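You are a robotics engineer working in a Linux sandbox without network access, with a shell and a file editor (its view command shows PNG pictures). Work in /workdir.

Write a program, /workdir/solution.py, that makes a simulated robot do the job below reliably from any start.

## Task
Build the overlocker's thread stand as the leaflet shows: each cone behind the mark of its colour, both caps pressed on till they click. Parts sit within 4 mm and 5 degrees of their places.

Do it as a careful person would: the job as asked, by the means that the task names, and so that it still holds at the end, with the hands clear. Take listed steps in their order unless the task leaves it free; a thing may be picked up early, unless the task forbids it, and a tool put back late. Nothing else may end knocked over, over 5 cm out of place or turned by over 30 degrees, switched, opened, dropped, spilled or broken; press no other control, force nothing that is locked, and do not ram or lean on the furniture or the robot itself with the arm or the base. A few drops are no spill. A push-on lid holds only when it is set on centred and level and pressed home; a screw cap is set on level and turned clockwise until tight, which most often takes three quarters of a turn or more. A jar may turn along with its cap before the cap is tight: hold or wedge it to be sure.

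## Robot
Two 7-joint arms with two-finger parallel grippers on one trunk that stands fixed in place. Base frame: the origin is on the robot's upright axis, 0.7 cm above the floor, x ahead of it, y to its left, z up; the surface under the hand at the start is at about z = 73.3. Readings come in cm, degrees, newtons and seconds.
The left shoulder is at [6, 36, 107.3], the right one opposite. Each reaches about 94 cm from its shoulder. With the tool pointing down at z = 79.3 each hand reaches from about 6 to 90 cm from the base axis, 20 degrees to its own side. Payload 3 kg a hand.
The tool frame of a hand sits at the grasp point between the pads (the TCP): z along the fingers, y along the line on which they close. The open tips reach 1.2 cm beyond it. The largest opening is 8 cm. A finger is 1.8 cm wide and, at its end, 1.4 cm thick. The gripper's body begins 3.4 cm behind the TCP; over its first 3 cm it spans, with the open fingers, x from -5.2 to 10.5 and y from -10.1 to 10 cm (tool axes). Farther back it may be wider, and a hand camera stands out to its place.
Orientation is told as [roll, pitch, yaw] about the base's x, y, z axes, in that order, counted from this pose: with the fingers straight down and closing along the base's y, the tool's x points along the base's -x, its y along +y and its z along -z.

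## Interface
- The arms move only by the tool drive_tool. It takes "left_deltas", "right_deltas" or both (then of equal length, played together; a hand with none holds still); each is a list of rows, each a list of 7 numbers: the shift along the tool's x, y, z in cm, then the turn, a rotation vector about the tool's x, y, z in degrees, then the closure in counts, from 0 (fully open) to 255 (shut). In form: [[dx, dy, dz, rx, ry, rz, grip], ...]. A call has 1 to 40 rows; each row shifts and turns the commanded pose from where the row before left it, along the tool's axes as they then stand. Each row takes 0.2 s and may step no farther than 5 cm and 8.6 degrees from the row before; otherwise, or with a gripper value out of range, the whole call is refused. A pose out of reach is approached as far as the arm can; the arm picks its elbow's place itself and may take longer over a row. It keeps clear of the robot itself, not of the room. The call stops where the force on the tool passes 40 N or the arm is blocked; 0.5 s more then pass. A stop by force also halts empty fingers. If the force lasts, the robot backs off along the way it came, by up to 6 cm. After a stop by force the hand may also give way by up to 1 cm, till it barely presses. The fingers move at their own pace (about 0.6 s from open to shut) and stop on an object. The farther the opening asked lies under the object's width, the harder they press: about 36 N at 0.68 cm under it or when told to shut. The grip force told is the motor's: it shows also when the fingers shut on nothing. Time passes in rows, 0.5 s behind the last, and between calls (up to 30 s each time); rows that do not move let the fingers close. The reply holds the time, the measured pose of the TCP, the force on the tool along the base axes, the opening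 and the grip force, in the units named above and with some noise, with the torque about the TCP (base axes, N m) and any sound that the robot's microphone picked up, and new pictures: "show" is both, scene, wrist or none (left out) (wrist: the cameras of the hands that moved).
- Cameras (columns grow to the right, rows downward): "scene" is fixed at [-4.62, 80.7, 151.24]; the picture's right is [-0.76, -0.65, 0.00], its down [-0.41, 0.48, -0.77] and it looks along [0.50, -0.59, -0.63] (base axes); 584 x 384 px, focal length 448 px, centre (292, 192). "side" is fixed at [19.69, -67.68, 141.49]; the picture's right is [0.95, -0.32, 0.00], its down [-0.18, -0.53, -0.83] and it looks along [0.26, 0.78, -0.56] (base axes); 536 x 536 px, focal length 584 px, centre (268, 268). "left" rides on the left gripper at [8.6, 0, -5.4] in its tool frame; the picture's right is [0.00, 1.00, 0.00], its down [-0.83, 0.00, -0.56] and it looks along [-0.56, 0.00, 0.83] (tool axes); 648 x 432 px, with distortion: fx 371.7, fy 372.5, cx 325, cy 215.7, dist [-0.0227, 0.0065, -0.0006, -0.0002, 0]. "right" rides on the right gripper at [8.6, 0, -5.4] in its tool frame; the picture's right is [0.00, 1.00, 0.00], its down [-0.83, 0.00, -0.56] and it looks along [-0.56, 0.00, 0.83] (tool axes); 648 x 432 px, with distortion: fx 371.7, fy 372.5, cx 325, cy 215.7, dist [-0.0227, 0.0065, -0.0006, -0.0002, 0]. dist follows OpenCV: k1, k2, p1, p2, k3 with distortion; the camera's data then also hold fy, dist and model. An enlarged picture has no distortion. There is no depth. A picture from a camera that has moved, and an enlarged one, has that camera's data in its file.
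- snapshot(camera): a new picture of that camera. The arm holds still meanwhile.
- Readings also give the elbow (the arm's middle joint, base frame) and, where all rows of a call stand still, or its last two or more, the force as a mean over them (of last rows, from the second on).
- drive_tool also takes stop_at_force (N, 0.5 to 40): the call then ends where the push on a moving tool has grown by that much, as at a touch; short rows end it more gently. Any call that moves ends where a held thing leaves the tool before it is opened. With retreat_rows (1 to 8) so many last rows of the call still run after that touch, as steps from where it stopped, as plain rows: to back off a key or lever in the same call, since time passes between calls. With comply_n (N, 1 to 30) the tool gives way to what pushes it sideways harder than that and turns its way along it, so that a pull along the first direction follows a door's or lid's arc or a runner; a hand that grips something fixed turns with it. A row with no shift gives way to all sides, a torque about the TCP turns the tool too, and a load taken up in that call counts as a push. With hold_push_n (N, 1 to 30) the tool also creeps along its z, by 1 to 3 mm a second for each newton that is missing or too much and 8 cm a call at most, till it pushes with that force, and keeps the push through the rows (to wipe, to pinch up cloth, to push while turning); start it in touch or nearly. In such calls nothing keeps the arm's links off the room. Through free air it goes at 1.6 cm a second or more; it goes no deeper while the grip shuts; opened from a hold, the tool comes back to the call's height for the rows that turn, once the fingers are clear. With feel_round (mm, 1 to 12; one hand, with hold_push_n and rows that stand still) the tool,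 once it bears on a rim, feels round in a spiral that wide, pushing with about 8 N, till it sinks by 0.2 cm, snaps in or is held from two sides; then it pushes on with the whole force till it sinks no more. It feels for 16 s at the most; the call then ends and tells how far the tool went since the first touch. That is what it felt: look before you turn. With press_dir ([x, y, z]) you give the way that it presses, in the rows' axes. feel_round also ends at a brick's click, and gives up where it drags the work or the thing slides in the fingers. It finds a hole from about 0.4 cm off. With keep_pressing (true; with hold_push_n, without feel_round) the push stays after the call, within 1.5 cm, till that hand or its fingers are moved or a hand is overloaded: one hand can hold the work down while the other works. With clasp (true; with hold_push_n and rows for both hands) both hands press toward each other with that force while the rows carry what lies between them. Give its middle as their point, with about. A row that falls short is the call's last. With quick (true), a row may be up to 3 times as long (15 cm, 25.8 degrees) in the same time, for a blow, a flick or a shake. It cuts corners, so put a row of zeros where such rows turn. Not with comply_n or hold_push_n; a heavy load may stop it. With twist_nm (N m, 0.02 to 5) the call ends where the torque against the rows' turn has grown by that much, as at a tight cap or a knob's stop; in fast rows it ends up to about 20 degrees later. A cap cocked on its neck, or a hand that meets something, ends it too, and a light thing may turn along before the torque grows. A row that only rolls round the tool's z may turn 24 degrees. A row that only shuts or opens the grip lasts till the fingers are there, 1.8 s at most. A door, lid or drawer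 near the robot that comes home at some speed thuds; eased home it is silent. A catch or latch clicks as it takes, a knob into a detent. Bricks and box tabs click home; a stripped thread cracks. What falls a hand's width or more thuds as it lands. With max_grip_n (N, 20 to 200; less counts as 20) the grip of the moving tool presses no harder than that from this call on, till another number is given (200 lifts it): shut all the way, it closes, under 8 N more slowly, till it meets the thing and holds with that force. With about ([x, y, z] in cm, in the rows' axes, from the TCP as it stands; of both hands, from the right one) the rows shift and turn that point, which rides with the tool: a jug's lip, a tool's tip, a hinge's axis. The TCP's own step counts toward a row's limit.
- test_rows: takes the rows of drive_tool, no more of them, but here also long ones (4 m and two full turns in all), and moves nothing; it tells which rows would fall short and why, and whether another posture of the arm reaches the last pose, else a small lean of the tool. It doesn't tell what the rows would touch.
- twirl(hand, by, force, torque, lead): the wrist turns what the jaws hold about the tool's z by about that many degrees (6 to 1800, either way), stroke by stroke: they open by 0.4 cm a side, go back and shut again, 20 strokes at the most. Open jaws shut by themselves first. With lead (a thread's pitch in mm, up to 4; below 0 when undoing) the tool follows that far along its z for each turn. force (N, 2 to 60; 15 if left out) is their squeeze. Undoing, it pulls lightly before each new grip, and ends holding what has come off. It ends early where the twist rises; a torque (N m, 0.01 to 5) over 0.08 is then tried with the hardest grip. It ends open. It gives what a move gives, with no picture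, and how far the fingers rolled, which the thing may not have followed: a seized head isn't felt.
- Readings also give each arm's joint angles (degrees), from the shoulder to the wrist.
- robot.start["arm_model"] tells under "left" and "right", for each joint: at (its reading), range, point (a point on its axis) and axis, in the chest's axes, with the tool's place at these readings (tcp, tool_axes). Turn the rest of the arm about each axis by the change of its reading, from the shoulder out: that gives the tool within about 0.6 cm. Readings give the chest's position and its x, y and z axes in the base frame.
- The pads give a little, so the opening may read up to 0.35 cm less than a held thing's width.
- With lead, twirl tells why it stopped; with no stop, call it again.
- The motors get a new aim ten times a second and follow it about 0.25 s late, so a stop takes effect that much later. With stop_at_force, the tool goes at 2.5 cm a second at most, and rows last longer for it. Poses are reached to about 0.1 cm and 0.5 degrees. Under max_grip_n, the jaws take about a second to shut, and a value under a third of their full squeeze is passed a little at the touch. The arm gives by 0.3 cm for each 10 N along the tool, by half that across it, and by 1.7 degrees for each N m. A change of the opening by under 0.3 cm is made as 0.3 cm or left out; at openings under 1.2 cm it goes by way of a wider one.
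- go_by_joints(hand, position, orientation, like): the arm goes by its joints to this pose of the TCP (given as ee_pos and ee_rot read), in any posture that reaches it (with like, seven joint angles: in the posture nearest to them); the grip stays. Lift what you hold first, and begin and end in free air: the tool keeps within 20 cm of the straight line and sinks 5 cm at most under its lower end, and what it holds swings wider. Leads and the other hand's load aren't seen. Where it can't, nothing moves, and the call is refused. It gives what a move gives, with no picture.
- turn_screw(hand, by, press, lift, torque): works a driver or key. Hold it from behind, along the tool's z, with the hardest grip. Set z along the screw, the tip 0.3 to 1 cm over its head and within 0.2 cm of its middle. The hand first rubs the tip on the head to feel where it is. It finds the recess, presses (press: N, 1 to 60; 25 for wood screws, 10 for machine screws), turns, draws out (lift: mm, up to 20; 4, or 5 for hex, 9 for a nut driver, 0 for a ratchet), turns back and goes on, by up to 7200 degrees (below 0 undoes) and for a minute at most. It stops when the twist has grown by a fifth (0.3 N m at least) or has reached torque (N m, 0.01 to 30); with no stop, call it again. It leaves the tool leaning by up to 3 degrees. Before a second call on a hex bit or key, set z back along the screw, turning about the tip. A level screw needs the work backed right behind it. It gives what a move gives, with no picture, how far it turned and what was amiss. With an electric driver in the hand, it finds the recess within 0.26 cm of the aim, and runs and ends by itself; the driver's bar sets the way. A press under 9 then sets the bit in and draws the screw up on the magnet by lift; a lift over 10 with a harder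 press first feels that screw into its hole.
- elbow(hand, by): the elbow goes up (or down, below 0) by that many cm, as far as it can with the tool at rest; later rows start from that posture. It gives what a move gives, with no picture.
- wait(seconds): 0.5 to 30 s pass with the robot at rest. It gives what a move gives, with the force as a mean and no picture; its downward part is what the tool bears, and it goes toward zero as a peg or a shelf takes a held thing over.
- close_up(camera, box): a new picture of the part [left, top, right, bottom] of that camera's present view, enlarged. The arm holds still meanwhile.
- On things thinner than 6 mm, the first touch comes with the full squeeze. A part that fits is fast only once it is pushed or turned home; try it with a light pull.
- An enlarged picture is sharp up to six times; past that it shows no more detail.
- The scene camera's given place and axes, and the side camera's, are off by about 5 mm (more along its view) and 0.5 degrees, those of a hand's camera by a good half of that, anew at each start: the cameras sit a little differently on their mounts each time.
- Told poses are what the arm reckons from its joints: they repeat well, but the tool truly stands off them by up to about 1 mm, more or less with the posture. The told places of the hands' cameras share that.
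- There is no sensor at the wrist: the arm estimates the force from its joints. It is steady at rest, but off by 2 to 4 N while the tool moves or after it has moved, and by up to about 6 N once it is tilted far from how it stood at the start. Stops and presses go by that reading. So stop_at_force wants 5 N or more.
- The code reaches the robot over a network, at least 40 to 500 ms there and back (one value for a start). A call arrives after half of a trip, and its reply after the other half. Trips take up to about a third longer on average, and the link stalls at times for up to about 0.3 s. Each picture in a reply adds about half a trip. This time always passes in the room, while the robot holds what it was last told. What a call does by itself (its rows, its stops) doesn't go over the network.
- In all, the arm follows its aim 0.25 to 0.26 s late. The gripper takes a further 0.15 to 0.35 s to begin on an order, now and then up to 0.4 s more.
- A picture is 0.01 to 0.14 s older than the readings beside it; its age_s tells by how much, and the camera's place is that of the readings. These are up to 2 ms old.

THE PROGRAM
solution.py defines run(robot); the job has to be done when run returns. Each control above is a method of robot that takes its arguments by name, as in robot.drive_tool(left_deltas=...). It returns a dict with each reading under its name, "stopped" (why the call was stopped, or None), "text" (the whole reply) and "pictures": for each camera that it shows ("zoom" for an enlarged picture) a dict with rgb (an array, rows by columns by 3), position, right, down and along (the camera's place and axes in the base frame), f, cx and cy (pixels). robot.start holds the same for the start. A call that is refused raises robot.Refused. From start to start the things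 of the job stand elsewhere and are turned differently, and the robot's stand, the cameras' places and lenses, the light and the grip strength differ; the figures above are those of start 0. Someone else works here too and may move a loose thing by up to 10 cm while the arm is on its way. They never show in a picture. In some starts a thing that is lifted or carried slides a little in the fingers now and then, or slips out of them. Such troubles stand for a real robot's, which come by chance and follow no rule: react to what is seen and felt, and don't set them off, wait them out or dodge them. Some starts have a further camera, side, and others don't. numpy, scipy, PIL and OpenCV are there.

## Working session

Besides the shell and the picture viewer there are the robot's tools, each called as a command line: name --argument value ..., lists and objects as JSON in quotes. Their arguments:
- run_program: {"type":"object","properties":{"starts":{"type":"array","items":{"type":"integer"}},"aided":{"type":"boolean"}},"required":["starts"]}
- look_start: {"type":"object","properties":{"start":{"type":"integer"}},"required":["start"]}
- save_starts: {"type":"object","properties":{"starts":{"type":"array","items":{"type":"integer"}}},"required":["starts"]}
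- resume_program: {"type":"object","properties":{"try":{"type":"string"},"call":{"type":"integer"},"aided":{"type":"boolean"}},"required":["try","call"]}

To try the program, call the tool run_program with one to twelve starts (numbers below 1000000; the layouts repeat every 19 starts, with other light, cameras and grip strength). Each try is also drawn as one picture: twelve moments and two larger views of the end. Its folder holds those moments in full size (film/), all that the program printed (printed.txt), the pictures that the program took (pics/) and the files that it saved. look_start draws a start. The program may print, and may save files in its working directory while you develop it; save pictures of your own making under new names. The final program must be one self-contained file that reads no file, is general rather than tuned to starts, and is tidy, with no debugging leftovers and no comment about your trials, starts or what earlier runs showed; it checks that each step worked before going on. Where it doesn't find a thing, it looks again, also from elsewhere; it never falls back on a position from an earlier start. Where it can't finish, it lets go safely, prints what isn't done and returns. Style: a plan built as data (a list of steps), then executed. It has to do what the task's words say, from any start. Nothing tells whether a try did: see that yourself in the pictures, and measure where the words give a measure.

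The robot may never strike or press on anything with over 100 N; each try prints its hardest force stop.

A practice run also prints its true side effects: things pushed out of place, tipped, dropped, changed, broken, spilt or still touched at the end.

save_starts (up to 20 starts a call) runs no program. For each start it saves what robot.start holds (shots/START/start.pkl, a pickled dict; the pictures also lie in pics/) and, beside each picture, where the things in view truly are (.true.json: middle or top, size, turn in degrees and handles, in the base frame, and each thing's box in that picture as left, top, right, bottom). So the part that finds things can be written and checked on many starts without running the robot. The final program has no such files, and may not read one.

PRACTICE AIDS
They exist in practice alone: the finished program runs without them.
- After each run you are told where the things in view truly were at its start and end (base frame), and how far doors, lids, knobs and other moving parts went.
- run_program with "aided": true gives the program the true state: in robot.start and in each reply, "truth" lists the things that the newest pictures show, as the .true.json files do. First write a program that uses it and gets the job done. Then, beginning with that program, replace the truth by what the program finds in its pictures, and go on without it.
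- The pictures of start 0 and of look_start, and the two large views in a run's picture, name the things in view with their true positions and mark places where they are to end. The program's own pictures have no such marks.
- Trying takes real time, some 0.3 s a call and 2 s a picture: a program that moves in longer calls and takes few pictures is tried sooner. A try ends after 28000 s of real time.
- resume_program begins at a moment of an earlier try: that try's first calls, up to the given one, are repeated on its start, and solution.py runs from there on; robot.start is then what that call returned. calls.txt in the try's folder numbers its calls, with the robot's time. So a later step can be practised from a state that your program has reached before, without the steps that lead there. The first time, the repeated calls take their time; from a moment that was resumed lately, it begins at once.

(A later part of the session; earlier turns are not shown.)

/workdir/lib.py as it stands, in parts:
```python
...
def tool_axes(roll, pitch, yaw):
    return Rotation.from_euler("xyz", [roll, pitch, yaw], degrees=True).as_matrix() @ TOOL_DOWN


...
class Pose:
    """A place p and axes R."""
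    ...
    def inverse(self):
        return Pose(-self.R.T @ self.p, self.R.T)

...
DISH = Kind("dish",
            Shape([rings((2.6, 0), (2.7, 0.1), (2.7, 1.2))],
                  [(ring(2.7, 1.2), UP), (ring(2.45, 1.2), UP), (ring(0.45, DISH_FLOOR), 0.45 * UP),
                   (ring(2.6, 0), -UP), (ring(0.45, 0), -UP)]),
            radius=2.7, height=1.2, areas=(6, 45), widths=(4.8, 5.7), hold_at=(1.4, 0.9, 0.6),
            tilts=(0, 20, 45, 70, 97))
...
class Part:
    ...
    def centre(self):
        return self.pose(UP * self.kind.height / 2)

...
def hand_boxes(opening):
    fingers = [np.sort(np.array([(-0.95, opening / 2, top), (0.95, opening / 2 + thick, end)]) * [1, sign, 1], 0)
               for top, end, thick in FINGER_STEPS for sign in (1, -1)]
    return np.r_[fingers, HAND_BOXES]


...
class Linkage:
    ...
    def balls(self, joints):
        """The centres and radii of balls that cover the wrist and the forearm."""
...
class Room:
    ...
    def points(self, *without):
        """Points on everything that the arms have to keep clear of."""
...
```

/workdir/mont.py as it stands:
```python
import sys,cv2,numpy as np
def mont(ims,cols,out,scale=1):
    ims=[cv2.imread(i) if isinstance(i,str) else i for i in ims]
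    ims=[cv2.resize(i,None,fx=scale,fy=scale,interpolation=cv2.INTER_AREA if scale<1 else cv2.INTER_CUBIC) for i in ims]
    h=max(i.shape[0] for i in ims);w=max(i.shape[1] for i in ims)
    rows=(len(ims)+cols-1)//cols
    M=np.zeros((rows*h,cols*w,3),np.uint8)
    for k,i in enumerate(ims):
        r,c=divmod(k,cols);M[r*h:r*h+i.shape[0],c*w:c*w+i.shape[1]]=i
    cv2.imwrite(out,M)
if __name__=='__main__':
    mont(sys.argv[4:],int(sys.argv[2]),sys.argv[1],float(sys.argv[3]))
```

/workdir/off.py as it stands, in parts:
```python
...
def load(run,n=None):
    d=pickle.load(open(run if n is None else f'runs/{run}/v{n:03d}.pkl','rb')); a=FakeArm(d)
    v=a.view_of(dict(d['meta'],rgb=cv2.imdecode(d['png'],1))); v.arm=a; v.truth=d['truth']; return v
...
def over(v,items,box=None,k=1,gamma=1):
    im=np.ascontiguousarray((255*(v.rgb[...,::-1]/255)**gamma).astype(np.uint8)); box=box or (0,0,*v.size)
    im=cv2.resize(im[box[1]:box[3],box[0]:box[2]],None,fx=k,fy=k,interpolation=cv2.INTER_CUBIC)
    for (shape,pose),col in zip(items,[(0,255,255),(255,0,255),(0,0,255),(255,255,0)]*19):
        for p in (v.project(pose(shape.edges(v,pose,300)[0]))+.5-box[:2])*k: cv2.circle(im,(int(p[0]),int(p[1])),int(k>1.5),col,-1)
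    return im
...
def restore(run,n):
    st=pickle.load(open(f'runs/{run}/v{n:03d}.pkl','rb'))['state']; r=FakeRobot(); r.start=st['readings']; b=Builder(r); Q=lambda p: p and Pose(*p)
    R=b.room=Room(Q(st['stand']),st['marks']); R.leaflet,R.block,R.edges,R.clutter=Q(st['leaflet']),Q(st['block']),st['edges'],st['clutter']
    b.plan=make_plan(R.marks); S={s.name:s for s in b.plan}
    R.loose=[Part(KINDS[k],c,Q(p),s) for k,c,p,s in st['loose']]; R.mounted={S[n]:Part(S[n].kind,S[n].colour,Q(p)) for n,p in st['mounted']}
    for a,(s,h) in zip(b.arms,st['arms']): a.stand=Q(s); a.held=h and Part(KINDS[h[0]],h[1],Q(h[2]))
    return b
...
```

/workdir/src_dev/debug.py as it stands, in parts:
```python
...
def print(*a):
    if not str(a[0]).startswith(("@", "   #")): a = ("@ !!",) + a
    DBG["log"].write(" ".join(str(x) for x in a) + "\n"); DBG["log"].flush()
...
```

run_program --starts '[1901,1902,1903,1905,3806,1912,1913,1914,1915,1916,1917,1918]'

```text
start 1901: the program ran to its end; ended at 872 s after 365 calls; force stops 0; side effects: none; picture: runs/022_start1901/film.png
truly, at the start (base frame, cm): cone dish middle [69.5, -16.0, 75.4], turned 119.0 degrees; cone adapter middle [57.3, 0.4, 76.4], turned 168.0 degrees; overlock cone middle [44.9, 64.8, 80.1], turned 63.0 degrees; cone dish middle [63.8, 9.0, 75.4], turned 169.0 degrees; cone adapter middle [43.4, 1.6, 76.4], turned -60.0 degrees; overlock cone middle [29.1, 47.0, 80.1], turned -84.0 degrees; cone dish middle [32.8, 18.6, 75.4], turned 152.0 degrees; cone adapter middle [41.3, 8.9, 76.4], turned -45.0 degrees; overlock cone middle [37.2, 56.4, 80.1], turned -80.0 degrees; cone dish middle [53.6, -12.3, 75.4], turned 2.0 degrees; cone adapter middle [61.9, 18.5, 76.4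], turned -10.0 degrees; overlock cone middle [48.3, 54.7, 80.1], turned -113.0 degrees; stand mast middle [62.3, -2.0, 84.5], turned -82.0 degrees; stand mast middle [63.2, -8.3, 84.5], turned -82.0 degrees; thread guide rail middle [59.3, 45.8, 76.5], turned -82.0 degrees; mast cap middle [37.5, 36.9, 75.8], turned 179.0 degrees
truly, at the end (base frame, cm): cone dish middle [54.2, 13.4, 76.8], turned 156.0 degrees; cone adapter middle [54.1, 13.4, 78.2], turned -154.0 degrees; overlock cone middle [51.1, 36.0, 81.9], turned 26.0 degrees; cone dish middle [52.0, 28.5, 76.8], turned 162.0 degrees; cone adapter middle [53.1, 20.9, 78.2], turned -141.0 degrees; overlock cone middle [52.1, 28.5, 81.9], turned -136.0 degrees; cone dish middle [51.0, 36.0, 76.8], turned -170.0 degrees; cone adapter middle [52.1, 28.5, 78.2], turned -127.0 degrees; overlock cone middle [53.1, 20.9, 81.9], turned -146.0 degrees; cone dish middle [53.1, 20.9, 76.8], turned -36.0 degrees; cone adapter middle [51.0, 36.0, 78.2], turned -2.0 degrees; overlock cone middle [54.3, 13.4, 81.9], turned -90.0 degrees; stand mast middle [50.2, 41.7, 85.5], turned -37.0 degrees; stand mast middle [54.9, 7.7, 85.5], turned -37.0 degrees; thread guide rail middle [52.6, 24.7, 93.2], turned -82.0 degrees; mast cap middle [50.2, 41.7, 94.7], turned -174.0 degrees

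start 1902: the program ran to its end; ended at 840 s after 378 calls; force stops 1, the hardest at 40 N; side effects: none; picture: runs/022_start1902/film.png
truly, at the start (base frame, cm): cone dish middle [36.4, -1.9, 73.7], turned -133.0 degrees; cone adapter middle [43.5, 12.7, 74.7], turned -118.0 degrees; overlock cone middle [57.7, 53.6, 78.3], turned -81.0 degrees; cone dish middle [65.5, -30.2, 73.7], turned -33.0 degrees; cone adapter middle [32.2, 37.5, 74.7], turned -93.0 degrees; overlock cone middle [38.9, 44.2, 78.3], turned -98.0 degrees; cone dish middle [66.6, -18.1, 73.7], turned 146.0 degrees; cone adapter middle [34.0, -18.5, 74.7], turned 101.0 degrees; overlock cone middle [48.6, 57.9, 78.3], turned -99.0 degrees; cone dish middle [52.9, -5.1, 73.7], turned -97.0 degrees; cone adapter middle [45.1, -5.3, 74.7], turned -138.0 degrees; overlock cone middle [51.8, 41.6, 78.3], turned 121.0 degrees; stand mast middle [56.9, -11.2, 82.8], turned -93.0 degrees; stand mast middle [56.6, -17.6, 82.8], turned -93.0 degrees; thread guide rail middle [62.8, 36.4, 74.8], turned -93.0 degrees; mast cap middle [43.8, 24.8, 74.1], turned 80.0 degrees
truly, at the end (base frame, cm): cone dish middle [52.8, 28.3, 75.1], turned -70.0 degrees; cone adapter middle [52.4, 20.7, 76.5], turned -120.0 degrees; overlock cone middle [52.8, 28.2, 80.1], turned -99.0 degrees; cone dish middle [51.7, 5.5, 75.1], turned -35.0 degrees; cone adapter middle [52.8, 28.3, 76.5], turned -12.0 degrees; overlock cone middle [52.5, 20.7, 80.1], turned -146.0 degrees; cone dish middle [52.1, 13.1, 75.1], turned 137.0 degrees; cone adapter middle [51.7, 5.5, 76.5], turned 159.0 degrees; overlock cone middle [52.1, 13.1, 80.1], turned -177.0 degrees; cone dish middle [52.5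, 20.6, 75.1], turned -40.0 degrees; cone adapter middle [52.1, 13.0, 76.5], turned -66.0 degrees; overlock cone middle [51.7, 5.4, 80.1], turned 104.0 degrees; stand mast middle [53.1, 34.0, 83.8], turned -47.0 degrees; stand mast middle [51.4, -0.3, 83.8], turned -47.0 degrees; thread guide rail middle [52.3, 16.8, 91.5], turned -93.0 degrees; mast cap middle [53.1, 34.0, 93.0], turned 92.0 degrees

start 1903: the program ran to its end; ended at 811 s after 356 calls; force stops 0; side effects: none; picture: runs/022_start1903/film.png
truly, at the start (base frame, cm): cone dish middle [56.9, -4.1, 75.2], turned 179.0 degrees; cone adapter middle [50.6, 9.5, 76.2], turned 39.0 degrees; overlock cone middle [60.3, 56.3, 79.8], turned -117.0 degrees; cone dish middle [77.7, -23.1, 75.2], turned 131.0 degrees; cone adapter middle [55.5, -22.4, 76.2], turned 114.0 degrees; overlock cone middle [50.8, 41.1, 79.8], turned 108.0 degrees; cone dish middle [74.5, 15.5, 75.2], turned -41.0 degrees; cone adapter middle [45.9, -0.6, 76.2], turned 155.0 degrees; overlock cone middle [49.7, 56.8, 79.8], turned -84.0 degrees; cone dish middle [67.0, -16.2, 75.2], turned 143.0 degrees; cone adapter middle [76.6, 0.4, 76.2], turned 11.0 degrees; overlock cone middle [63.7, 44.1, 79.8], turned -18.0 degrees; stand mast middle [74.5, -8.5, 84.3], turned -87.0 degrees; stand mast middle [74.8, -14.9, 84.3], turned -87.0 degrees; thread guide rail middle [75.5, 39.4, 76.3], turned -87.0 degrees; mast cap middle [48.7, 23.3, 75.6], turned 117.0 degrees
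truly, at the end (base frame, cm): cone dish middle [66.5, 30.4, 76.6], turned -148.0 degrees; cone adapter middle [66.5, 30.4, 78.0], turned 73.0 degrees; overlock cone middle [66.6, 30.4, 81.6], turned -129.0 degrees; cone dish middle [67.6, 7.6, 76.6], turned 89.0 degrees; cone adapter middle [67.6, 7.6, 78.0], turned 177.0 degrees; overlock cone middle [66.9, 22.8, 81.6], turned 66.0 degrees; cone dish middle [66.9, 22.7, 76.6], turned -68.0 degrees; cone adapter middle [66.8, 22.8, 78.0], turned 158.0 degrees; overlock cone middle [67.3, 15.1, 81.6], turned -156.0 degrees; cone dish middle [67.3, 15.2, 76.6], turned 131.0 degrees; cone adapter middle [67.2, 15.2, 78.0], turned -1.0 degrees; overlock cone middle [67.7, 7.5, 81.6], turned -60.0 degrees; stand mast middle [66.2, 36.2, 85.3], turned -56.0 degrees; stand mast middle [67.9, 1.8, 85.3], turned -101.0 degrees; thread guide rail middle [67.1, 19.0, 93.0], turned -87.0 degrees; mast cap middle [66.2, 36.2, 94.5], turned 135.0 degrees

start 1905: the program ran to its end; ended at 1208 s after 495 calls; force stops 0; side effects: none; picture: runs/022_start1905/film.png
truly, at the start (base frame, cm): cone dish middle [60.7, -28.0, 74.6], turned -154.0 degrees; cone adapter middle [48.2, 5.0, 75.6], turned 109.0 degrees; overlock cone middle [69.8, 52.9, 79.3], turned -66.0 degrees; cone dish middle [48.3, -18.9, 74.6], turned -43.0 degrees; cone adapter middle [55.1, 14.1, 75.6], turned -123.0 degrees; overlock cone middle [50.9, 39.3, 79.3], turned -139.0 degrees; cone dish middle [74.5, 9.6, 74.6], turned 119.0 degrees; cone adapter middle [44.6, 26.5, 75.6], turned 117.0 degrees; overlock cone middle [59.9, 53.8, 79.3], turned -70.0 degrees; cone dish middle [72.9, -4.8, 74.6], turned 73.0 degrees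; cone adapter middle [56.2, -6.9, 75.6], turned 19.0 degrees; overlock cone middle [60.6, 42.3, 79.3], turned 178.0 degrees; stand mast middle [71.3, -11.8, 83.7], turned -95.0 degrees; stand mast middle [70.8, -18.2, 83.7], turned -95.0 degrees; thread guide rail middle [78.5, 33.8, 75.7], turned -94.0 degrees; mast cap middle [50.3, 30.0, 75.0], turned 95.0 degrees
truly, at the end (base frame, cm): cone dish middle [66.7, 5.0, 76.0], turned -174.0 degrees; cone adapter middle [67.3, 12.6, 77.4], turned -166.0 degrees; overlock cone middle [68.5, 27.8, 81.1], turned -86.0 degrees; cone dish middle [67.3, 12.6, 76.0], turned -3.0 degrees; cone adapter middle [67.9, 20.2, 77.4], turned -83.0 degrees; overlock cone middle [67.9, 20.2, 81.1], turned -98.0 degrees; cone dish middle [68.5, 27.8, 76.0], turned 114.0 degrees; cone adapter middle [68.5, 27.8, 77.4], turned -117.0 degrees; overlock cone middle [67.2, 12.6, 81.1], turned -150.0 degrees; cone dish middle [67.9, 20.1, 76.0], turned 154.0 degrees; cone adapter middle [66.6, 5.1, 77.4], turned -16.0 degrees; overlock cone middle [66.6, 5.0, 81.1], turned 129.0 degrees; stand mast middle [69.0, 33.5, 84.7], turned -66.0 degrees; stand mast middle [66.1, -0.8, 84.7], turned -125.0 degrees; thread guide rail middle [67.5, 16.4, 92.4], turned -95.0 degrees; mast cap middle [66.1, -0.8, 94.0], turned -168.0 degrees

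start 3806: the program ran to its end; ended at 841 s after 387 calls; force stops 0; side effects: none; picture: runs/022_start3806/film.png
truly, at the start (base frame, cm): cone dish middle [69.6, 5.2, 75.3], turned -69.0 degrees; cone adapter middle [44.8, -22.0, 76.3], turned -39.0 degrees; overlock cone middle [49.4, 45.5, 80.0], turned -64.0 degrees; cone dish middle [55.5, -24.6, 75.3], turned -133.0 degrees; cone adapter middle [44.3, -1.7, 76.3], turned 151.0 degrees; overlock cone middle [37.7, 33.0, 80.0], turned -95.0 degrees; cone dish middle [62.5, -17.6, 75.3], turned -155.0 degrees; cone adapter middle [72.4, -8.0, 76.3], turned -48.0 degrees; overlock cone middle [33.1, 42.1, 80.0], turned -77.0 degrees; cone dish middle [65.1, -34.1, 75.3], turned -8.0 degrees; cone adapter middle [42.8, 5.6, 76.3], turned 9.0 degrees; overlock cone middle [46.8, 34.7, 80.0], turned -101.0 degrees; stand mast middle [70.4, -16.2, 84.4], turned -76.0 degrees; stand mast middle [71.9, -22.4, 84.4], turned -76.0 degrees; thread guide rail middle [62.0, 31.0, 76.4], turned -76.0 degrees; mast cap middle [38.1, 22.6, 75.7], turned -113.0 degrees
truly, at the end (base frame, cm): cone dish middle [54.9, 20.3, 76.7], turned -85.0 degrees; cone adapter middle [60.6, -1.8, 78.1], turned -49.0 degrees; overlock cone middle [54.9, 20.3, 81.8], turned -64.0 degrees; cone dish middle [58.6, 5.6, 76.7], turned -134.0 degrees; cone adapter middle [56.8, 13.0, 78.1], turned -105.0 degrees; overlock cone middle [56.8, 13.0, 81.8], turned 174.0 degrees; cone dish middle [56.8, 13.0, 76.7], turned -95.0 degrees; cone adapter middle [58.6, 5.6, 78.1], turned -53.0 degrees; overlock cone middle [58.6, 5.6, 81.8], turned -108.0 degrees; cone dish middle [60.5, -1.8, 76.7], turned 6.0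 degrees; cone adapter middle [54.9, 20.3, 78.1], turned 69.0 degrees; overlock cone middle [60.5, -1.8, 81.8], turned -134.0 degrees; stand mast middle [53.4, 25.9, 85.4], turned -46.0 degrees; stand mast middle [61.9, -7.4, 85.4], turned -75.0 degrees; thread guide rail middle [57.7, 9.2, 93.1], turned -76.0 degrees; mast cap middle [53.4, 25.9, 94.7], turned -159.0 degrees

start 1912: the program ran to its end; ended at 864 s after 372 calls; force stops 0; side effects: none; picture: runs/022_start1912/film.png
truly, at the start (base frame, cm): cone dish middle [70.6, -3.1, 74.5], turned 59.0 degrees; cone adapter middle [51.4, 4.4, 75.5], turned -115.0 degrees; overlock cone middle [75.5, 50.3, 79.1], turned -108.0 degrees; cone dish middle [38.3, -16.6, 74.5], turned -17.0 degrees; cone adapter middle [55.5, 11.1, 75.5], turned -140.0 degrees; overlock cone middle [56.5, 40.6, 79.1], turned -78.0 degrees; cone dish middle [80.2, -18.4, 74.5], turned -4.0 degrees; cone adapter middle [49.4, -4.6, 75.5], turned -123.0 degrees; overlock cone middle [57.0, 54.7, 79.1], turned -88.0 degrees; cone dish middle [57.7, -28.6, 74.5], turned 77.0 degrees; cone adapter middle [46.9, 27.7, 75.5], turned -101.0 degrees; overlock cone middle [66.6, 41.1, 79.1], turned -95.0 degrees; stand mast middle [65.9, -13.9, 83.6], turned -102.0 degrees; stand mast middle [64.5, -20.2, 83.6], turned -102.0 degrees; thread guide rail middle [79.6, 32.0, 75.6], turned -102.0 degrees; mast cap middle [58.2, 27.8, 74.9], turned -16.0 degrees
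truly, at the end (base frame, cm): cone dish middle [68.4, 25.6, 75.9], turned 31.0 degrees; cone adapter middle [65.2, 10.7, 77.3], turned -97.0 degrees; overlock cone middle [68.5, 25.6, 80.9], turned -135.0 degrees; cone dish middle [65.2, 10.8, 75.9], turned 2.0 degrees; cone adapter middle [66.8, 18.2, 77.3], turned -124.0 degrees; overlock cone middle [66.8, 18.2, 80.9], turned -135.0 degrees; cone dish middle [66.8, 18.3, 75.9], turned -29.0 degrees; cone adapter middle [63.5, 3.4, 77.3], turned 179.0 degrees; overlock cone middle [65.2, 10.7, 80.9], turned -85.0 degrees; cone dish middle [63.6, 3.4, 75.9], turned 50.0 degrees; cone adapter middle [68.4, 25.6, 77.3], turned -99.0 degrees; overlock cone middle [63.6, 3.4, 80.9], turned -152.0 degrees; stand mast middle [69.7, 31.3, 84.6], turned -60.0 degrees; stand mast middle [62.3, -2.3, 84.6], turned -134.0 degrees; thread guide rail middle [66.0, 14.4, 92.3], turned -102.0 degrees; mast cap middle [69.7, 31.3, 93.8], turned -14.0 degrees

start 1913: the program ran to its end; ended at 845 s after 356 calls; force stops 0; side effects: none; picture: runs/022_start1913/film.png
truly, at the start (base frame, cm): cone dish middle [38.7, 14.1, 74.1], turned -162.0 degrees; cone adapter middle [60.0, 2.7, 75.1], turned -81.0 degrees; overlock cone middle [41.0, 61.1, 78.8], turned 135.0 degrees; cone dish middle [43.0, -0.7, 74.1], turned -15.0 degrees; cone adapter middle [28.7, 32.6, 75.1], turned 147.0 degrees; overlock cone middle [30.6, 42.0, 78.8], turned -85.0 degrees; cone dish middle [82.5, -11.3, 74.1], turned 4.0 degrees; cone adapter middle [45.5, -8.3, 75.1], turned -1.0 degrees; overlock cone middle [27.7, 56.1, 78.8], turned 67.0 degrees; cone dish middle [56.7, -19.1, 74.1], turned 32.0 degrees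; cone adapter middle [60.6, 20.6, 75.1], turned 57.0 degrees; overlock cone middle [45.8, 48.3, 78.8], turned 89.0 degrees; stand mast middle [62.4, -4.1, 83.2], turned -78.0 degrees; stand mast middle [63.8, -10.3, 83.2], turned -78.0 degrees; thread guide rail middle [55.9, 43.4, 75.2], turned -78.0 degrees; mast cap middle [36.8, 40.4, 74.5], turned 101.0 degrees
truly, at the end (base frame, cm): cone dish middle [48.4, 33.1, 75.5], turned -120.0 degrees; cone adapter middle [51.6, 18.2, 76.9], turned -36.0 degrees; overlock cone middle [48.4, 33.1, 80.6], turned 102.0 degrees; cone dish middle [50.0, 25.6, 75.5], turned 27.0 degrees; cone adapter middle [48.4, 33.1, 76.9], turned -155.0 degrees; overlock cone middle [50.0, 25.6, 80.6], turned -118.0 degrees; cone dish middle [53.2, 10.7, 75.5], turned -59.0 degrees; cone adapter middle [53.1, 10.7, 76.9], turned 56.0 degrees; overlock cone middle [51.6, 18.2, 80.6], turned 3.0 degrees; cone dish middle [51.6, 18.2, 75.5], turned 33.0 degrees; cone adapter middle [50.1, 25.6, 76.9], turned 96.0 degrees; overlock cone middle [53.2, 10.6, 80.6], turned 116.0 degrees; stand mast middle [47.2, 38.7, 84.2], turned -31.0 degrees; stand mast middle [54.3, 5.0, 84.2], turned -32.0 degrees; thread guide rail middle [50.8, 21.8, 91.9], turned -78.0 degrees; mast cap middle [47.2, 38.7, 93.5], turned 173.0 degrees

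start 1914: the program ran to its end; ended at 1193 s after 505 calls; force stops 0; side effects: none; picture: runs/022_start1914/film.png
truly, at the start (base frame, cm): cone dish middle [51.4, 5.6, 75.5], turned 169.0 degrees; cone adapter middle [50.2, 12.2, 76.5], turned 178.0 degrees; overlock cone middle [54.8, 60.1, 80.1], turned -68.0 degrees; cone dish middle [51.3, -19.6, 75.5], turned 39.0 degrees; cone adapter middle [60.5, -7.0, 76.5], turned 43.0 degrees; overlock cone middle [47.9, 39.5, 80.1], turned 136.0 degrees; cone dish middle [42.0, 10.0, 75.5], turned 155.0 degrees; cone adapter middle [51.0, 29.2, 76.5], turned 10.0 degrees; overlock cone middle [38.3, 53.7, 80.1], turned -177.0 degrees; cone dish middle [83.8, -20.7, 75.5], turned -8.0 degrees; cone adapter middle [58.7, -17.1, 76.5], turned -138.0 degrees; overlock cone middle [57.1, 42.4, 80.1], turned -85.0 degrees; stand mast middle [70.1, -9.5, 84.6], turned -85.0 degrees; stand mast middle [70.6, -15.8, 84.6], turned -85.0 degrees; thread guide rail middle [69.2, 38.5, 76.6], turned -85.0 degrees; mast cap middle [45.0, 30.4, 75.9], turned 61.0 degrees
truly, at the end (base frame, cm): cone dish middle [61.1, 21.5, 76.9], turned -157.0 degrees; cone adapter middle [61.1, 21.4, 78.3], turned -147.0 degrees; overlock cone middle [60.6, 28.8, 81.9], turned -66.0 degrees; cone dish middle [61.9, 13.9, 76.9], turned 74.0 degrees; cone adapter middle [61.9, 13.8, 78.3], turned 108.0 degrees; overlock cone middle [61.1, 21.3, 81.9], turned -174.0 degrees; cone dish middle [60.5, 29.0, 76.9], turned -169.0 degrees; cone adapter middle [60.5, 29.0, 78.3], turned 54.0 degrees; overlock cone middle [61.9, 13.8, 81.9], turned -157.0 degrees; cone dish middle [62.6, 6.4, 76.9], turned 92.0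 degrees; cone adapter middle [62.6, 6.3, 78.3], turned -163.0 degrees; overlock cone middle [62.6, 6.2, 81.9], turned -35.0 degrees; stand mast middle [60.0, 34.8, 85.6], turned 89.0 degrees; stand mast middle [63.1, 0.6, 85.6], turned -99.0 degrees; thread guide rail middle [61.6, 17.7, 93.3], turned -85.0 degrees; mast cap middle [60.0, 34.8, 94.8], turned 81.0 degrees

start 1915: the program ran to its end; ended at 862 s after 369 calls; force stops 0; side effects: none; picture: runs/022_start1915/film.png
truly, at the start (base frame, cm): cone dish middle [40.5, 0.7, 73.9], turned 6.0 degrees; cone adapter middle [33.3, 7.5, 74.9], turned -93.0 degrees; overlock cone middle [42.7, 69.4, 78.6], turned 78.0 degrees; cone dish middle [30.7, -8.5, 73.9], turned -177.0 degrees; cone adapter middle [24.4, 36.5, 74.9], turned -1.0 degrees; overlock cone middle [24.5, 53.4, 78.6], turned -75.0 degrees; cone dish middle [56.4, 19.6, 73.9], turned -91.0 degrees; cone adapter middle [33.2, 37.2, 74.9], turned 81.0 degrees; overlock cone middle [26.3, 62.3, 78.6], turned -82.0 degrees; cone dish middle [36.9, 19.1, 73.9], turned 81.0 degrees; cone adapter middle [28.9, 22.5, 74.9], turned 127.0 degrees; overlock cone middle [44.7, 58.6, 78.6], turned -65.0 degrees; stand mast middle [56.8, 1.5, 83.0], turned -83.0 degrees; stand mast middle [57.6, -4.8, 83.0], turned -83.0 degrees; thread guide rail middle [54.2, 49.4, 75.0], turned -83.0 degrees; mast cap middle [32.5, 48.8, 74.3], turned 150.0 degrees
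truly, at the end (base frame, cm): cone dish middle [47.8, 24.5, 75.3], turned 59.0 degrees; cone adapter middle [48.8, 17.0, 76.7], turned -41.0 degrees; overlock cone middle [45.9, 39.7, 80.4], turned 46.0 degrees; cone dish middle [48.8, 17.0, 75.3], turned -106.0 degrees; cone adapter middle [47.8, 24.5, 76.7], turned 5.0 degrees; overlock cone middle [46.9, 32.1, 80.4], turned -140.0 degrees; cone dish middle [46.8, 32.1, 75.3], turned -96.0 degrees; cone adapter middle [45.9, 39.7, 76.7], turned 88.0 degrees; overlock cone middle [47.8, 24.6, 80.4], turned -165.0 degrees; cone dish middle [45.9, 39.6, 75.3], turned 119.0 degrees; cone adapter middle [46.9, 32.0, 76.7], turned 164.0 degrees; overlock cone middle [48.7, 17.1, 80.4], turned -132.0 degrees; stand mast middle [45.1, 45.4, 84.0], turned -37.0 degrees; stand mast middle [49.5, 11.3, 84.1], turned -37.0 degrees; thread guide rail middle [47.3, 28.3, 91.8], turned -83.0 degrees; mast cap middle [45.1, 45.3, 93.3], turned 98.0 degrees

start 1916: the program ran to its end; ended at 952 s after 441 calls; force stops 0; side effects: none; picture: runs/022_start1916/film.png
truly, at the start (base frame, cm): cone dish middle [39.6, 14.7, 74.8], turned -144.0 degrees; cone adapter middle [45.3, 32.7, 75.8], turned -28.0 degrees; overlock cone middle [46.6, 75.2, 79.5], turned -107.0 degrees; cone dish middle [51.3, -3.6, 74.8], turned 180.0 degrees; cone adapter middle [34.7, 39.6, 75.8], turned -173.0 degrees; overlock cone middle [30.8, 48.2, 79.5], turned -98.0 degrees; cone dish middle [74.0, -6.8, 74.8], turned 167.0 degrees; cone adapter middle [67.6, 20.2, 75.8], turned 61.0 degrees; overlock cone middle [30.9, 61.3, 79.5], turned -92.0 degrees; cone dish middle [53.5, 5.7, 74.8], turned 109.0 degrees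; cone adapter middle [33.2, 30.2, 75.8], turned -29.0 degrees; overlock cone middle [42.9, 61.4, 79.5], turned -82.0 degrees; stand mast middle [67.1, 10.6, 83.9], turned -76.0 degrees; stand mast middle [68.6, 4.4, 83.9], turned -76.0 degrees; thread guide rail middle [59.3, 57.9, 75.9], turned -76.0 degrees; mast cap middle [38.5, 34.5, 75.2], turned 70.0 degrees
truly, at the end (base frame, cm): cone dish middle [52.1, 47.3, 76.2], turned -100.0 degrees; cone adapter middle [53.8, 40.0, 77.6], turned -10.0 degrees; overlock cone middle [52.0, 47.4, 81.3], turned -138.0 degrees; cone dish middle [55.6, 32.5, 76.2], turned -122.0 degrees; cone adapter middle [52.1, 47.3, 77.6], turned -145.0 degrees; overlock cone middle [53.8, 40.0, 81.3], turned -159.0 degrees; cone dish middle [57.4, 25.2, 76.2], turned -151.0 degrees; cone adapter middle [57.4, 25.1, 77.6], turned 46.0 degrees; overlock cone middle [55.6, 32.5, 81.3], turned -57.0 degrees; cone dish middle [53.8, 39.9, 76.2], turned 168.0 degrees; cone adapter middle [55.6, 32.6, 77.6], turned -83.0 degrees; overlock cone middle [57.3, 25.2, 81.3], turned -143.0 degrees; stand mast middle [50.7, 53.0, 84.9], turned -32.0 degrees; stand mast middle [58.7, 19.5, 84.9], turned -32.0 degrees; thread guide rail middle [54.7, 36.3, 92.6], turned -76.0 degrees; mast cap middle [58.7, 19.5, 94.2], turned 28.0 degrees

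start 1917: the program ran to its end; ended at 916 s after 385 calls; force stops 0; side effects: none; picture: runs/022_start1917/film.png
truly, at the start (base frame, cm): cone dish middle [69.5, -21.9, 75.5], turned -57.0 degrees; cone adapter middle [53.3, -1.7, 76.5], turned 16.0 degrees; overlock cone middle [51.0, 63.1, 80.1], turned -52.0 degrees; cone dish middle [49.8, -14.7, 75.5], turned -51.0 degrees; cone adapter middle [62.2, -1.0, 76.5], turned 96.0 degrees; overlock cone middle [42.5, 44.6, 80.1], turned -173.0 degrees; cone dish middle [83.4, -5.4, 75.5], turned -117.0 degrees; cone adapter middle [40.1, 32.0, 76.5], turned -165.0 degrees; overlock cone middle [41.3, 55.5, 80.1], turned -111.0 degrees; cone dish middle [48.0, 17.2, 75.5], turned -155.0 degrees; cone adapter middle [51.4, 35.0, 76.5], turned -21.0 degrees; overlock cone middle [57.0, 54.4, 80.1], turned -31.0 degrees; stand mast middle [73.1, -0.6, 84.6], turned -80.0 degrees; stand mast middle [74.3, -6.9, 84.6], turned -80.0 degrees; thread guide rail middle [68.0, 47.0, 76.6], turned -80.0 degrees; mast cap middle [38.8, 26.9, 75.9], turned 89.0 degrees
truly, at the end (base frame, cm): cone dish middle [62.9, 21.9, 76.9], turned -55.0 degrees; cone adapter middle [62.9, 21.9, 78.3], turned 71.0 degrees; overlock cone middle [60.3, 36.8, 81.9], turned -57.0 degrees; cone dish middle [61.5, 29.4, 76.9], turned 4.0 degrees; cone adapter middle [64.3, 14.4, 78.3], turned 135.0 degrees; overlock cone middle [61.6, 29.4, 81.9], turned -147.0 degrees; cone dish middle [64.3, 14.4, 76.9], turned 178.0 degrees; cone adapter middle [61.5, 29.3, 78.3], turned 175.0 degrees; overlock cone middle [62.9, 21.9, 81.9], turned -176.0 degrees; cone dish middle [60.2, 36.8, 76.9], turned -112.0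 degrees; cone adapter middle [60.2, 36.8, 78.3], turned -9.0 degrees; overlock cone middle [64.4, 14.4, 81.9], turned -6.0 degrees; stand mast middle [59.1, 42.6, 85.6], turned -36.0 degrees; stand mast middle [65.3, 8.7, 85.6], turned -121.0 degrees; thread guide rail middle [62.2, 25.7, 93.3], turned -80.0 degrees; mast cap middle [65.3, 8.7, 94.8], turned 43.0 degrees

start 1918: the program ran to its end; ended at 761 s after 369 calls; force stops 0; side effects: none; picture: runs/022_start1918/film.png
truly, at the start (base frame, cm): cone dish middle [40.2, 0.4, 74.9], turned -171.0 degrees; cone adapter middle [35.3, 12.8, 75.9], turned 69.0 degrees; overlock cone middle [39.9, 60.7, 79.6], turned -73.0 degrees; cone dish middle [61.2, 9.9, 74.9], turned -13.0 degrees; cone adapter middle [32.4, -1.6, 75.9], turned -23.0 degrees; overlock cone middle [30.7, 49.3, 79.6], turned -109.0 degrees; cone dish middle [72.8, -10.4, 74.9], turned 137.0 degrees; cone adapter middle [28.5, 35.4, 75.9], turned 129.0 degrees; overlock cone middle [27.8, 59.9, 79.6], turned -110.0 degrees; cone dish middle [49.9, -18.4, 74.9], turned -85.0 degrees; cone adapter middle [40.1, 19.6, 75.9], turned 177.0 degrees; overlock cone middle [49.5, 53.3, 79.6], turned -76.0 degrees; stand mast middle [59.0, 0.9, 84.0], turned -83.0 degrees; stand mast middle [59.8, -5.5, 84.0], turned -83.0 degrees; thread guide rail middle [56.4, 48.8, 76.0], turned -83.0 degrees; mast cap middle [37.8, 50.0, 75.3], turned 73.0 degrees
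truly, at the end (base frame, cm): cone dish middle [49.0, 31.5, 76.3], turned -119.0 degrees; cone adapter middle [50.0, 24.0, 77.7], turned 16.0 degrees; overlock cone middle [48.0, 39.1, 81.4], turned -96.0 degrees; cone dish middle [48.1, 39.0, 76.3], turned -21.0 degrees; cone adapter middle [51.0, 16.4, 77.7], turned -76.0 degrees; overlock cone middle [49.1, 31.5, 81.4], turned -146.0 degrees; cone dish middle [50.0, 23.9, 76.3], turned 129.0 degrees; cone adapter middle [48.1, 39.0, 77.7], turned 151.0 degrees; overlock cone middle [49.9, 24.0, 81.4], turned 167.0 degrees; cone dish middle [50.9, 16.4, 76.3], turned -108.0 degrees; cone adapter middle [49.0, 31.5, 77.7], turned -145.0 degrees; overlock cone middle [51.0, 16.3, 81.4], turned -54.0 degrees; stand mast middle [47.3, 44.8, 85.0], turned -37.0 degrees; stand mast middle [51.6, 10.7, 85.0], turned -38.0 degrees; thread guide rail middle [49.5, 27.7, 92.7], turned -83.0 degrees; mast cap middle [47.3, 44.7, 94.3], turned 66.0 degrees
```

```bash
cd /workdir && n=$(ls runs | tail -1 | cut -c1-3); echo $n; ./rep.py $n | cut -c1-200 | head -70
```

```text
022
== 022_start1901 17 done; snaps 2 p cpu 46
   false 0 short 0 resets 1 calls 275
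== 022_start1902 17 done; snaps 2 p cpu 55
   false 0 short 0 resets 0 calls 282
   !! blue cone: the cone has slipped out of the fingers
== 022_start1903 17 done; snaps 2 p cpu 44
   false 0 short 0 resets 0 calls 266
== 022_start1905 17 done; snaps 2  cpu 105
   false 0 short 0 resets 3 calls 375
   !! dish on pin 2: the hand met something on its way down to the dish
   !! adapter on pin 1: the adapter has slipped out of the fingers
   !! adapter on pin 1: the cap is put down on a free spot
   !! adapter on pin 1: the adapter is put down on a free spot
   !! adapter on pin 1: the adapter is put down on a free spot
   !! adapter on pin 1: the adapter is put down on a free spot
== 022_start1912 17 done; snaps 2 p cpu 53
   false 0 short 0 resets 0 calls 277
   !! dish on pin 2: the dish isn't where it was
== 022_start1913 17 done; snaps 2 p cpu 51
   false 0 short 0 resets 0 calls 266
== 022_start1914 17 done; snaps 2  cpu 103
   false 0 short 0 resets 4 calls 374
   !! dish on pin 4: the dish has slipped out of the fingers
   !! dish on pin 4: the dish is put down on a free spot
   !! dish on pin 4: the dish is put down on a free spot
   !! yellow cone: the cone has slipped out of the fingers
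   !! left mast: the mast has slipped out of the fingers
   !! guide rail: the hand met something on its way down to the rail
   !! guide rail: the fingers didn't close on the rail
== 022_start1915 17 done; snaps 2 p cpu 59
   false 0 short 0 resets 1 calls 273
   !! dish on pin 2: the dish isn't where it was
== 022_start1916 17 done; snaps 2 p cpu 76
   false 0 short 0 resets 0 calls 330
   !! dish on pin 4: the dish has slipped out of the fingers
   !! adapter on pin 3: the adapter has slipped out of the fingers
   !! adapter on pin 3: something near the adapter has been moved
   !! adapter on pin 3: the adapter is put down on a free spot
   !! red cone: the cone has slipped out of the fingers
== 022_start1917 17 done; snaps 2 p cpu 64
   false 0 short 0 resets 1 calls 288
   !! dish on pin 4: the mast is put down on a free spot
   !! left cap: something near the cap has been moved
== 022_start1918 17 done; snaps 2 p cpu 46
   false 0 short 0 resets 0 calls 279
== 022_start3806 17 done; snaps 2 p cpu 52
   false 0 short 0 resets 1 calls 292
   !! guide rail: the rail has slipped out of the fingers
```

```bash
cd /workdir; F="sed -e s/\ q\ \[[^]]*\]// -e s/{'stop_at_force':.9.0}/SAF/"
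echo 1902; grep -B7 -A3 "!! blue cone" runs/022_start1902/log.txt | sed -e 's/ q \[[^]]*\]//' -e "s/{'stop_at_force': 9.0}/SAF/" | cut -c1-230; grep "STOP" runs/022_start1902/log.txt | sed -e 's/ q \[[^]]*\]//' | cut -c1-260 | grep -v "grown\|touch" 
echo 1905; grep -B5 -A1 "!! dish on pin 2" runs/022_start1905/log.txt | sed  -e "s/{'stop_at_force': 9.0}/SAF/" | cut -c1-230
echo 1914; grep -B5 "!! guide rail" runs/022_start1914/log.txt | sed  -e "s/{'stop_at_force': 9.0}/SAF/" | cut -c1-230;  grep "examine rail" runs/022_start1914/log.txt
```

```text
1902
   #234 528.6 l15  [51.75, 41.56, 87.1] [-0.1, 0.1, 30.0] F [0.7, 0.0, -0.9] w 8.0 0.0  
@ resting cone v235 sup 0.87 True tilt 0.0 moved [-0.03  0.07  0.  ]
   #236 530.3 l3  [51.81, 41.58, 85.57] [-0.1, 0.1, 30.0] F [-0.1, 0.1, 0.6] w 6.9 0.0  
   #237 532.8 l9 SAF [51.83, 41.56, 81.07] [-0.1, 0.1, 30.1] F [0.1, 0.2, 0.7] w 6.9 0.1  
   #238 535.3 l2  [51.84, 41.55, 81.07] [-0.1, 0.1, 30.0] F [0.2, 0.2, 0.6] w 4.58 38.0  
   #239 537.5 l6  [51.79, 41.61, 84.65] [-0.1, 0.1, 30.0] F [0.1, 0.0, -0.2] w 3.57 0.1 STOP stopped in row 6 (left hand): the held thing left the tool; the commanded pose is now the measured one 
   #240 538.3 l2  [51.82, 41.61, 84.81] [-0.1, 0.1, 30.0] F [-0.9, 0.4, 4.2] w 0.0 0.3 STOP stopped in row 1 (left hand): the force on the tool passed its limit at 40 N (the readings are from after the stop); the commanded pose is
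@ !! blue cone: the cone has slipped out of the fingers
   #241 539.8 l4  [51.87, 41.62, 90.82] [-0.1, 0.1, 30.0] F [0.4, -0.8, -1.6] w 0.0 0.2  {'stops so far': '1, the hardest at 40 N'}
   #242 541.9 l2  [51.87, 41.61, 90.82] [-0.1, 0.1, 30.0] F [0.4, -0.9, -1.3] w 8.0 0.0  {'stops so far': '1, the hardest at 40 N'}
   #243 545.3 l13  [57.48, 41.33, 100.26] [0.2, 29.9, -2.8] F [0.1, 0.7, 0.1] w 8.0 0.0  {'stops so far': '1, the hardest at 40 N'}
   #211 477.9 l29 {'stop_at_force': 9.0} [52.53, 20.63, 82.94] [0.0, -0.1, -38.0] F [0.1, -0.4, 0.5] w 4.46 37.6 STOP stopped in row 29 (left hand): the force on the tool changed by as much as was asked; the commanded pose now lies on the row's line, as far al
   #229 518.7 l28 {'stop_at_force': 9.0} [52.06, 13.12, 82.85] [0.1, 0.1, -47.6] F [1.1, -1.0, 1.3] w 4.5 38.1 STOP stopped in row 28 (left hand): the force on the tool changed by as much as was asked; the commanded pose now lies on the row's line, as far alon
   #239 537.5 l6  [51.79, 41.61, 84.65] [-0.1, 0.1, 30.0] F [0.1, 0.0, -0.2] w 3.57 0.1 STOP stopped in row 6 (left hand): the held thing left the tool; the commanded pose is now the measured one 
   #240 538.3 l2  [51.82, 41.61, 84.81] [-0.1, 0.1, 30.0] F [-0.9, 0.4, 4.2] w 0.0 0.3 STOP stopped in row 1 (left hand): the force on the tool passed its limit at 40 N (the readings are from after the stop); the commanded pose is now the measured one {'stops 
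   #266 604.1 l29 {'stop_at_force': 9.0} [51.73, 5.4, 82.93] [-0.1, 0.2, -37.8] F [0.8, 0.3, 0.5] w 4.52 37.6 STOP stopped in row 29 (left hand): the force on the tool changed by as much as was asked; the commanded pose now lies on the row's line, as far along
   #348 769.8 l9 {'stop_at_force': 9.0} [53.24, 34.04, 95.3] [0.1, -0.2, 0.1] F [0.8, -0.2, -0.7] w 0.0 29.4 STOP stopped in row 9 (left hand): the force on the tool changed by as much as was asked; the commanded pose now lies on the row's line, as far along a
   #366 815.5 r14 {'stop_at_force': 9.0} [51.47, -0.32, 93.62] [0.1, -0.1, -2.9] F [0.4, -2.3, 1.9] w 1.92 37.9 STOP stopped in row 14 (right hand): the force on the tool changed by as much as was asked; the commanded pose now lies on the row's line, as far al
   #373 827.3 r8 {'stop_at_force': 9.0} [51.49, -0.28, 95.36] [0.3, -0.4, -0.2] F [0.2, -0.8, 1.3] w 0.0 25.7 STOP stopped in row 8 (right hand): the force on the tool changed by as much as was asked; the commanded pose now lies on the row's line, as far along
1905
@ take left dish [72.81 -4.74 74.62] tilt 0 open 6.9 lean,yaw [  0. -12.   0.] -70 cost 4.7
   #54 130.1 l18  [72.83, -4.68, 81.47] [0.2, -11.8, -70.1] F [1.7, -0.5, 1.2] w 8.0 0.0 q [18, 59, 18, 71, -11, 43, -37]  
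@ resting dish v55 sup 0.91 True tilt 0.0 moved [0.   0.02 0.  ]
   #56 131.9 l4  [72.77, -4.78, 77.5] [0.2, -11.8, -70.1] F [1.3, -0.2, 0.5] w 6.91 0.1 q [18, 63, 17, 69, -11, 41, -37]  
   #57 133.7 l4 SAF [72.86, -4.8, 76.52] [0.5, -11.8, -70.1] F [2.0, -0.5, 2.6] w 6.91 0.1 q [19, 64, 17, 68, -11, 40, -37] STOP stopped in row 4 (left hand): the force on the tool changed by as much as was asked; the commanded po
@ !! dish on pin 2: the hand met something on its way down to the dish
   #58 135.2 l4  [72.79, -4.69, 82.46] [0.2, -11.8, -70.1] F [1.8, -1.2, -0.7] w 6.91 0.0 q [18, 58, 18, 72, -11, 44, -37]  
1914
   #406 973.7 l20  [68.47, 45.83, 83.55] [-0.2, 12.1, 95.1] F [0.8, 0.3, 1.7] w 7.98 0.0 q [-4, 34, -8, 107, 25, 43, 66]  
@ resting rail v407 sup 0.46 True tilt 0.0 moved [-0.81  0.11 -0.03]
   #408 975.8 l5  [67.87, 45.99, 79.56] [-0.1, 12.1, 93.5] F [0.8, -0.3, 2.5] w 3.52 0.0 q [-5, 38, -7, 107, 26, 40, 63]  
   #409 977.1 l3  [67.88, 45.99, 79.43] [-0.1, 12.1, 93.5] F [0.4, -0.8, 3.2] w 3.52 0.1 q [-5, 38, -7, 107, 26, 40, 63]  
   #410 978.8 l5 SAF [67.9, 45.93, 78.47] [-0.1, 12.1, 93.5] F [-0.2, -0.1, 2.7] w 3.52 0.0 q [-5, 40, -6, 106, 26, 39, 62] STOP stopped in row 5 (left hand): the force on the tool changed by as much as was asked; the commanded po
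@ !! guide rail: the hand met something on its way down to the rail
--
@ resting rail v422 sup 0.59 True tilt 3.6 moved [ 0.27 -0.16 -0.03]
   #423 1010.2 l5  [69.98, 45.71, 80.72] [2.6, -12.1, -86.7] F [0.4, -0.1, 2.3] w 3.5 0.0 q [-22, 39, 13, 105, 7, 36, -105]  
   #424 1011.9 l5 SAF [69.98, 45.75, 78.69] [2.6, -12.1, -86.7] F [-0.6, -0.3, 2.0] w 3.5 0.0 q [-22, 42, 13, 104, 7, 34, -105]  
   #425 1013.5 l2  [69.99, 45.75, 78.7] [2.6, -12.1, -86.7] F [-0.5, -0.3, 2.0] w 0.0 21.3 q [-22, 42, 13, 104, 7, 34, -105]  
   #426 1015.0 l2  [69.99, 45.75, 78.71] [2.6, -12.1, -86.7] F [-0.4, -0.3, 2.0] w 3.5 0.1 q [-22, 42, 13, 104, 7, 34, -105]  
@ !! guide rail: the fingers didn't close on the rail
@ examine rail cream v414 from 414 to 420 (array([70.22, 38.5 , 77.51]), 0.83, 'tilt 3.6')
@ examine rail cream v430 from 430 to 436 (array([70.41, 38.47, 76.64]), 0.76, 'tilt 0.0')
```

```bash
cd /workdir && grep -h "resting rail" runs/0{10,11,12,13,17,22}*/log.txt | awk '{print $6,$7,$9}' | sort | head -24 | tr '\n' ';'; echo; grep -A12 "!! dish on pin 2" runs/022_start1905/log.txt | grep "^@" | cut -c1-200;  grep -h "take.*dish" runs/022_start1905/log.txt
cat > t33.py <<'EOF'
from off import *
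run='022_start1905'
b=restore(run,55); room=b.room; part=min(room.loose,key=lambda p:norm(p.centre[:2]-[72.8,-4.7])); arm=b.arms[0]
tool=Pose([72.86,-4.8,76.52],tool_axes(.5,-11.8,-70.1)); pts=room.points(part); loc=tool.inverse()(pts); B=hand_boxes(6.91)
gaps=np.maximum(B[:,:1]-loc,loc-B[:,1:]); D=norm(np.maximum(gaps,0),axis=2)
for i in np.argsort(D.min(1))[:5]: j=D[i].argmin(); print(i,D[i,j].round(2),'tool',loc[j],'stand',room.stand.inverse()(pts[j]))
C,r=arm.linkage.balls(np.array([[19,64,17,68,-11,40,-37.]])); D=norm(pts[:,None]-C[0],axis=2)-r
for i in np.argsort(D.min(0))[:3]: j=D[:,i].argmin(); print('ball',i,D[j,i].round(2),loc[j],room.stand.inverse()(pts[j]))
fs=[f for f in sorted(glob.glob(f'runs/{run}/v*.pkl')) if 55<=int(f[-7:-4])][:2]
cv2.imwrite('v/a.png',np.hstack([over(load(f),[(DISH.shape,part.pose)]) for f in fs]))
EOF
python3 t33.py
```

```text
0.46 True 0.0;0.59 True 3.6;0.80 True 26.6;0.87 True 0.0;0.88 True 0.0;0.89 True 0.0;0.89 True 0.0;0.89 True 0.0;0.89 True 0.0;0.89 True 0.0;0.90 True 0.0;0.91 True 0.0;0.91 True 0.0;0.91 True 4.8;0.92 True 0.0;0.92 True 0.0;0.92 True 0.0;0.92 True 1.1;0.93 True 0.0;0.93 True 0.0;0.93 True 0.0;0.93 True 0.0;0.93 True 0.0;0.93 True 0.0;
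@ !! dish on pin 2: the hand met something on its way down to the dish
@ examine dish black v61 from 61 to 68 (array([75.96, -5.06, 74.62]), 0.83, 'tilt 0.0')
@ take right dish [75.96 -5.06 74.62] tilt 0 open 6.1 lean,yaw [-0. 34.  0.] 140 cost 17.4
@ resting dish v70 sup 0.94 True tilt 0.0 moved [ 0.05 -0.03  0.  ]
@ take left dish [74.55  9.61 74.62] tilt 0 open 6.9 lean,yaw [ 0. 12.  0.] 10 cost 1.9
@ take left dish [72.81 -4.74 74.62] tilt 0 open 6.9 lean,yaw [  0. -12.   0.] -70 cost 4.7
@ take right dish [75.96 -5.06 74.62] tilt 0 open 6.1 lean,yaw [-0. 34.  0.] 140 cost 17.4
@ take left dish [ 48.32 -18.89  74.62] tilt 0 open 6.9 lean,yaw [ 0. 12.  0.] -50 cost 5.0
@ take right dish [ 60.73 -27.88  74.62] tilt 0 open 6.9 lean,yaw [ 0. 12.  0.] 10 cost 5.5
11 0.64 tool [ 9.79 -2.04 -8.13] stand [  0.4  -11.4    7.04]
8 1.07 tool [-1.71 11.12 -2.72] stand [ 17.54 -17.13   4.21]
10 1.64 tool [-6.47 -3.54 -4.46] stand [  5.99 -27.17   6.76]
12 1.72 tool [ 9.47 -2.02 -9.66] stand [  0.4 -11.4   8.6]
3 2.3 tool [-3.25 -4.5  -0.28] stand [  4.19 -25.47   2.01]
ball 0 3.71 [ -8.05  -3.47 -12.04] [  5.99 -27.17  14.51]
ball 1 4.51 [ -8.69  -3.44 -15.08] [  5.99 -27.17  17.61]
ball 4 6.82 [ 9.8  -2.75 -9.73] [ -0.4 -11.4   8.6]
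```

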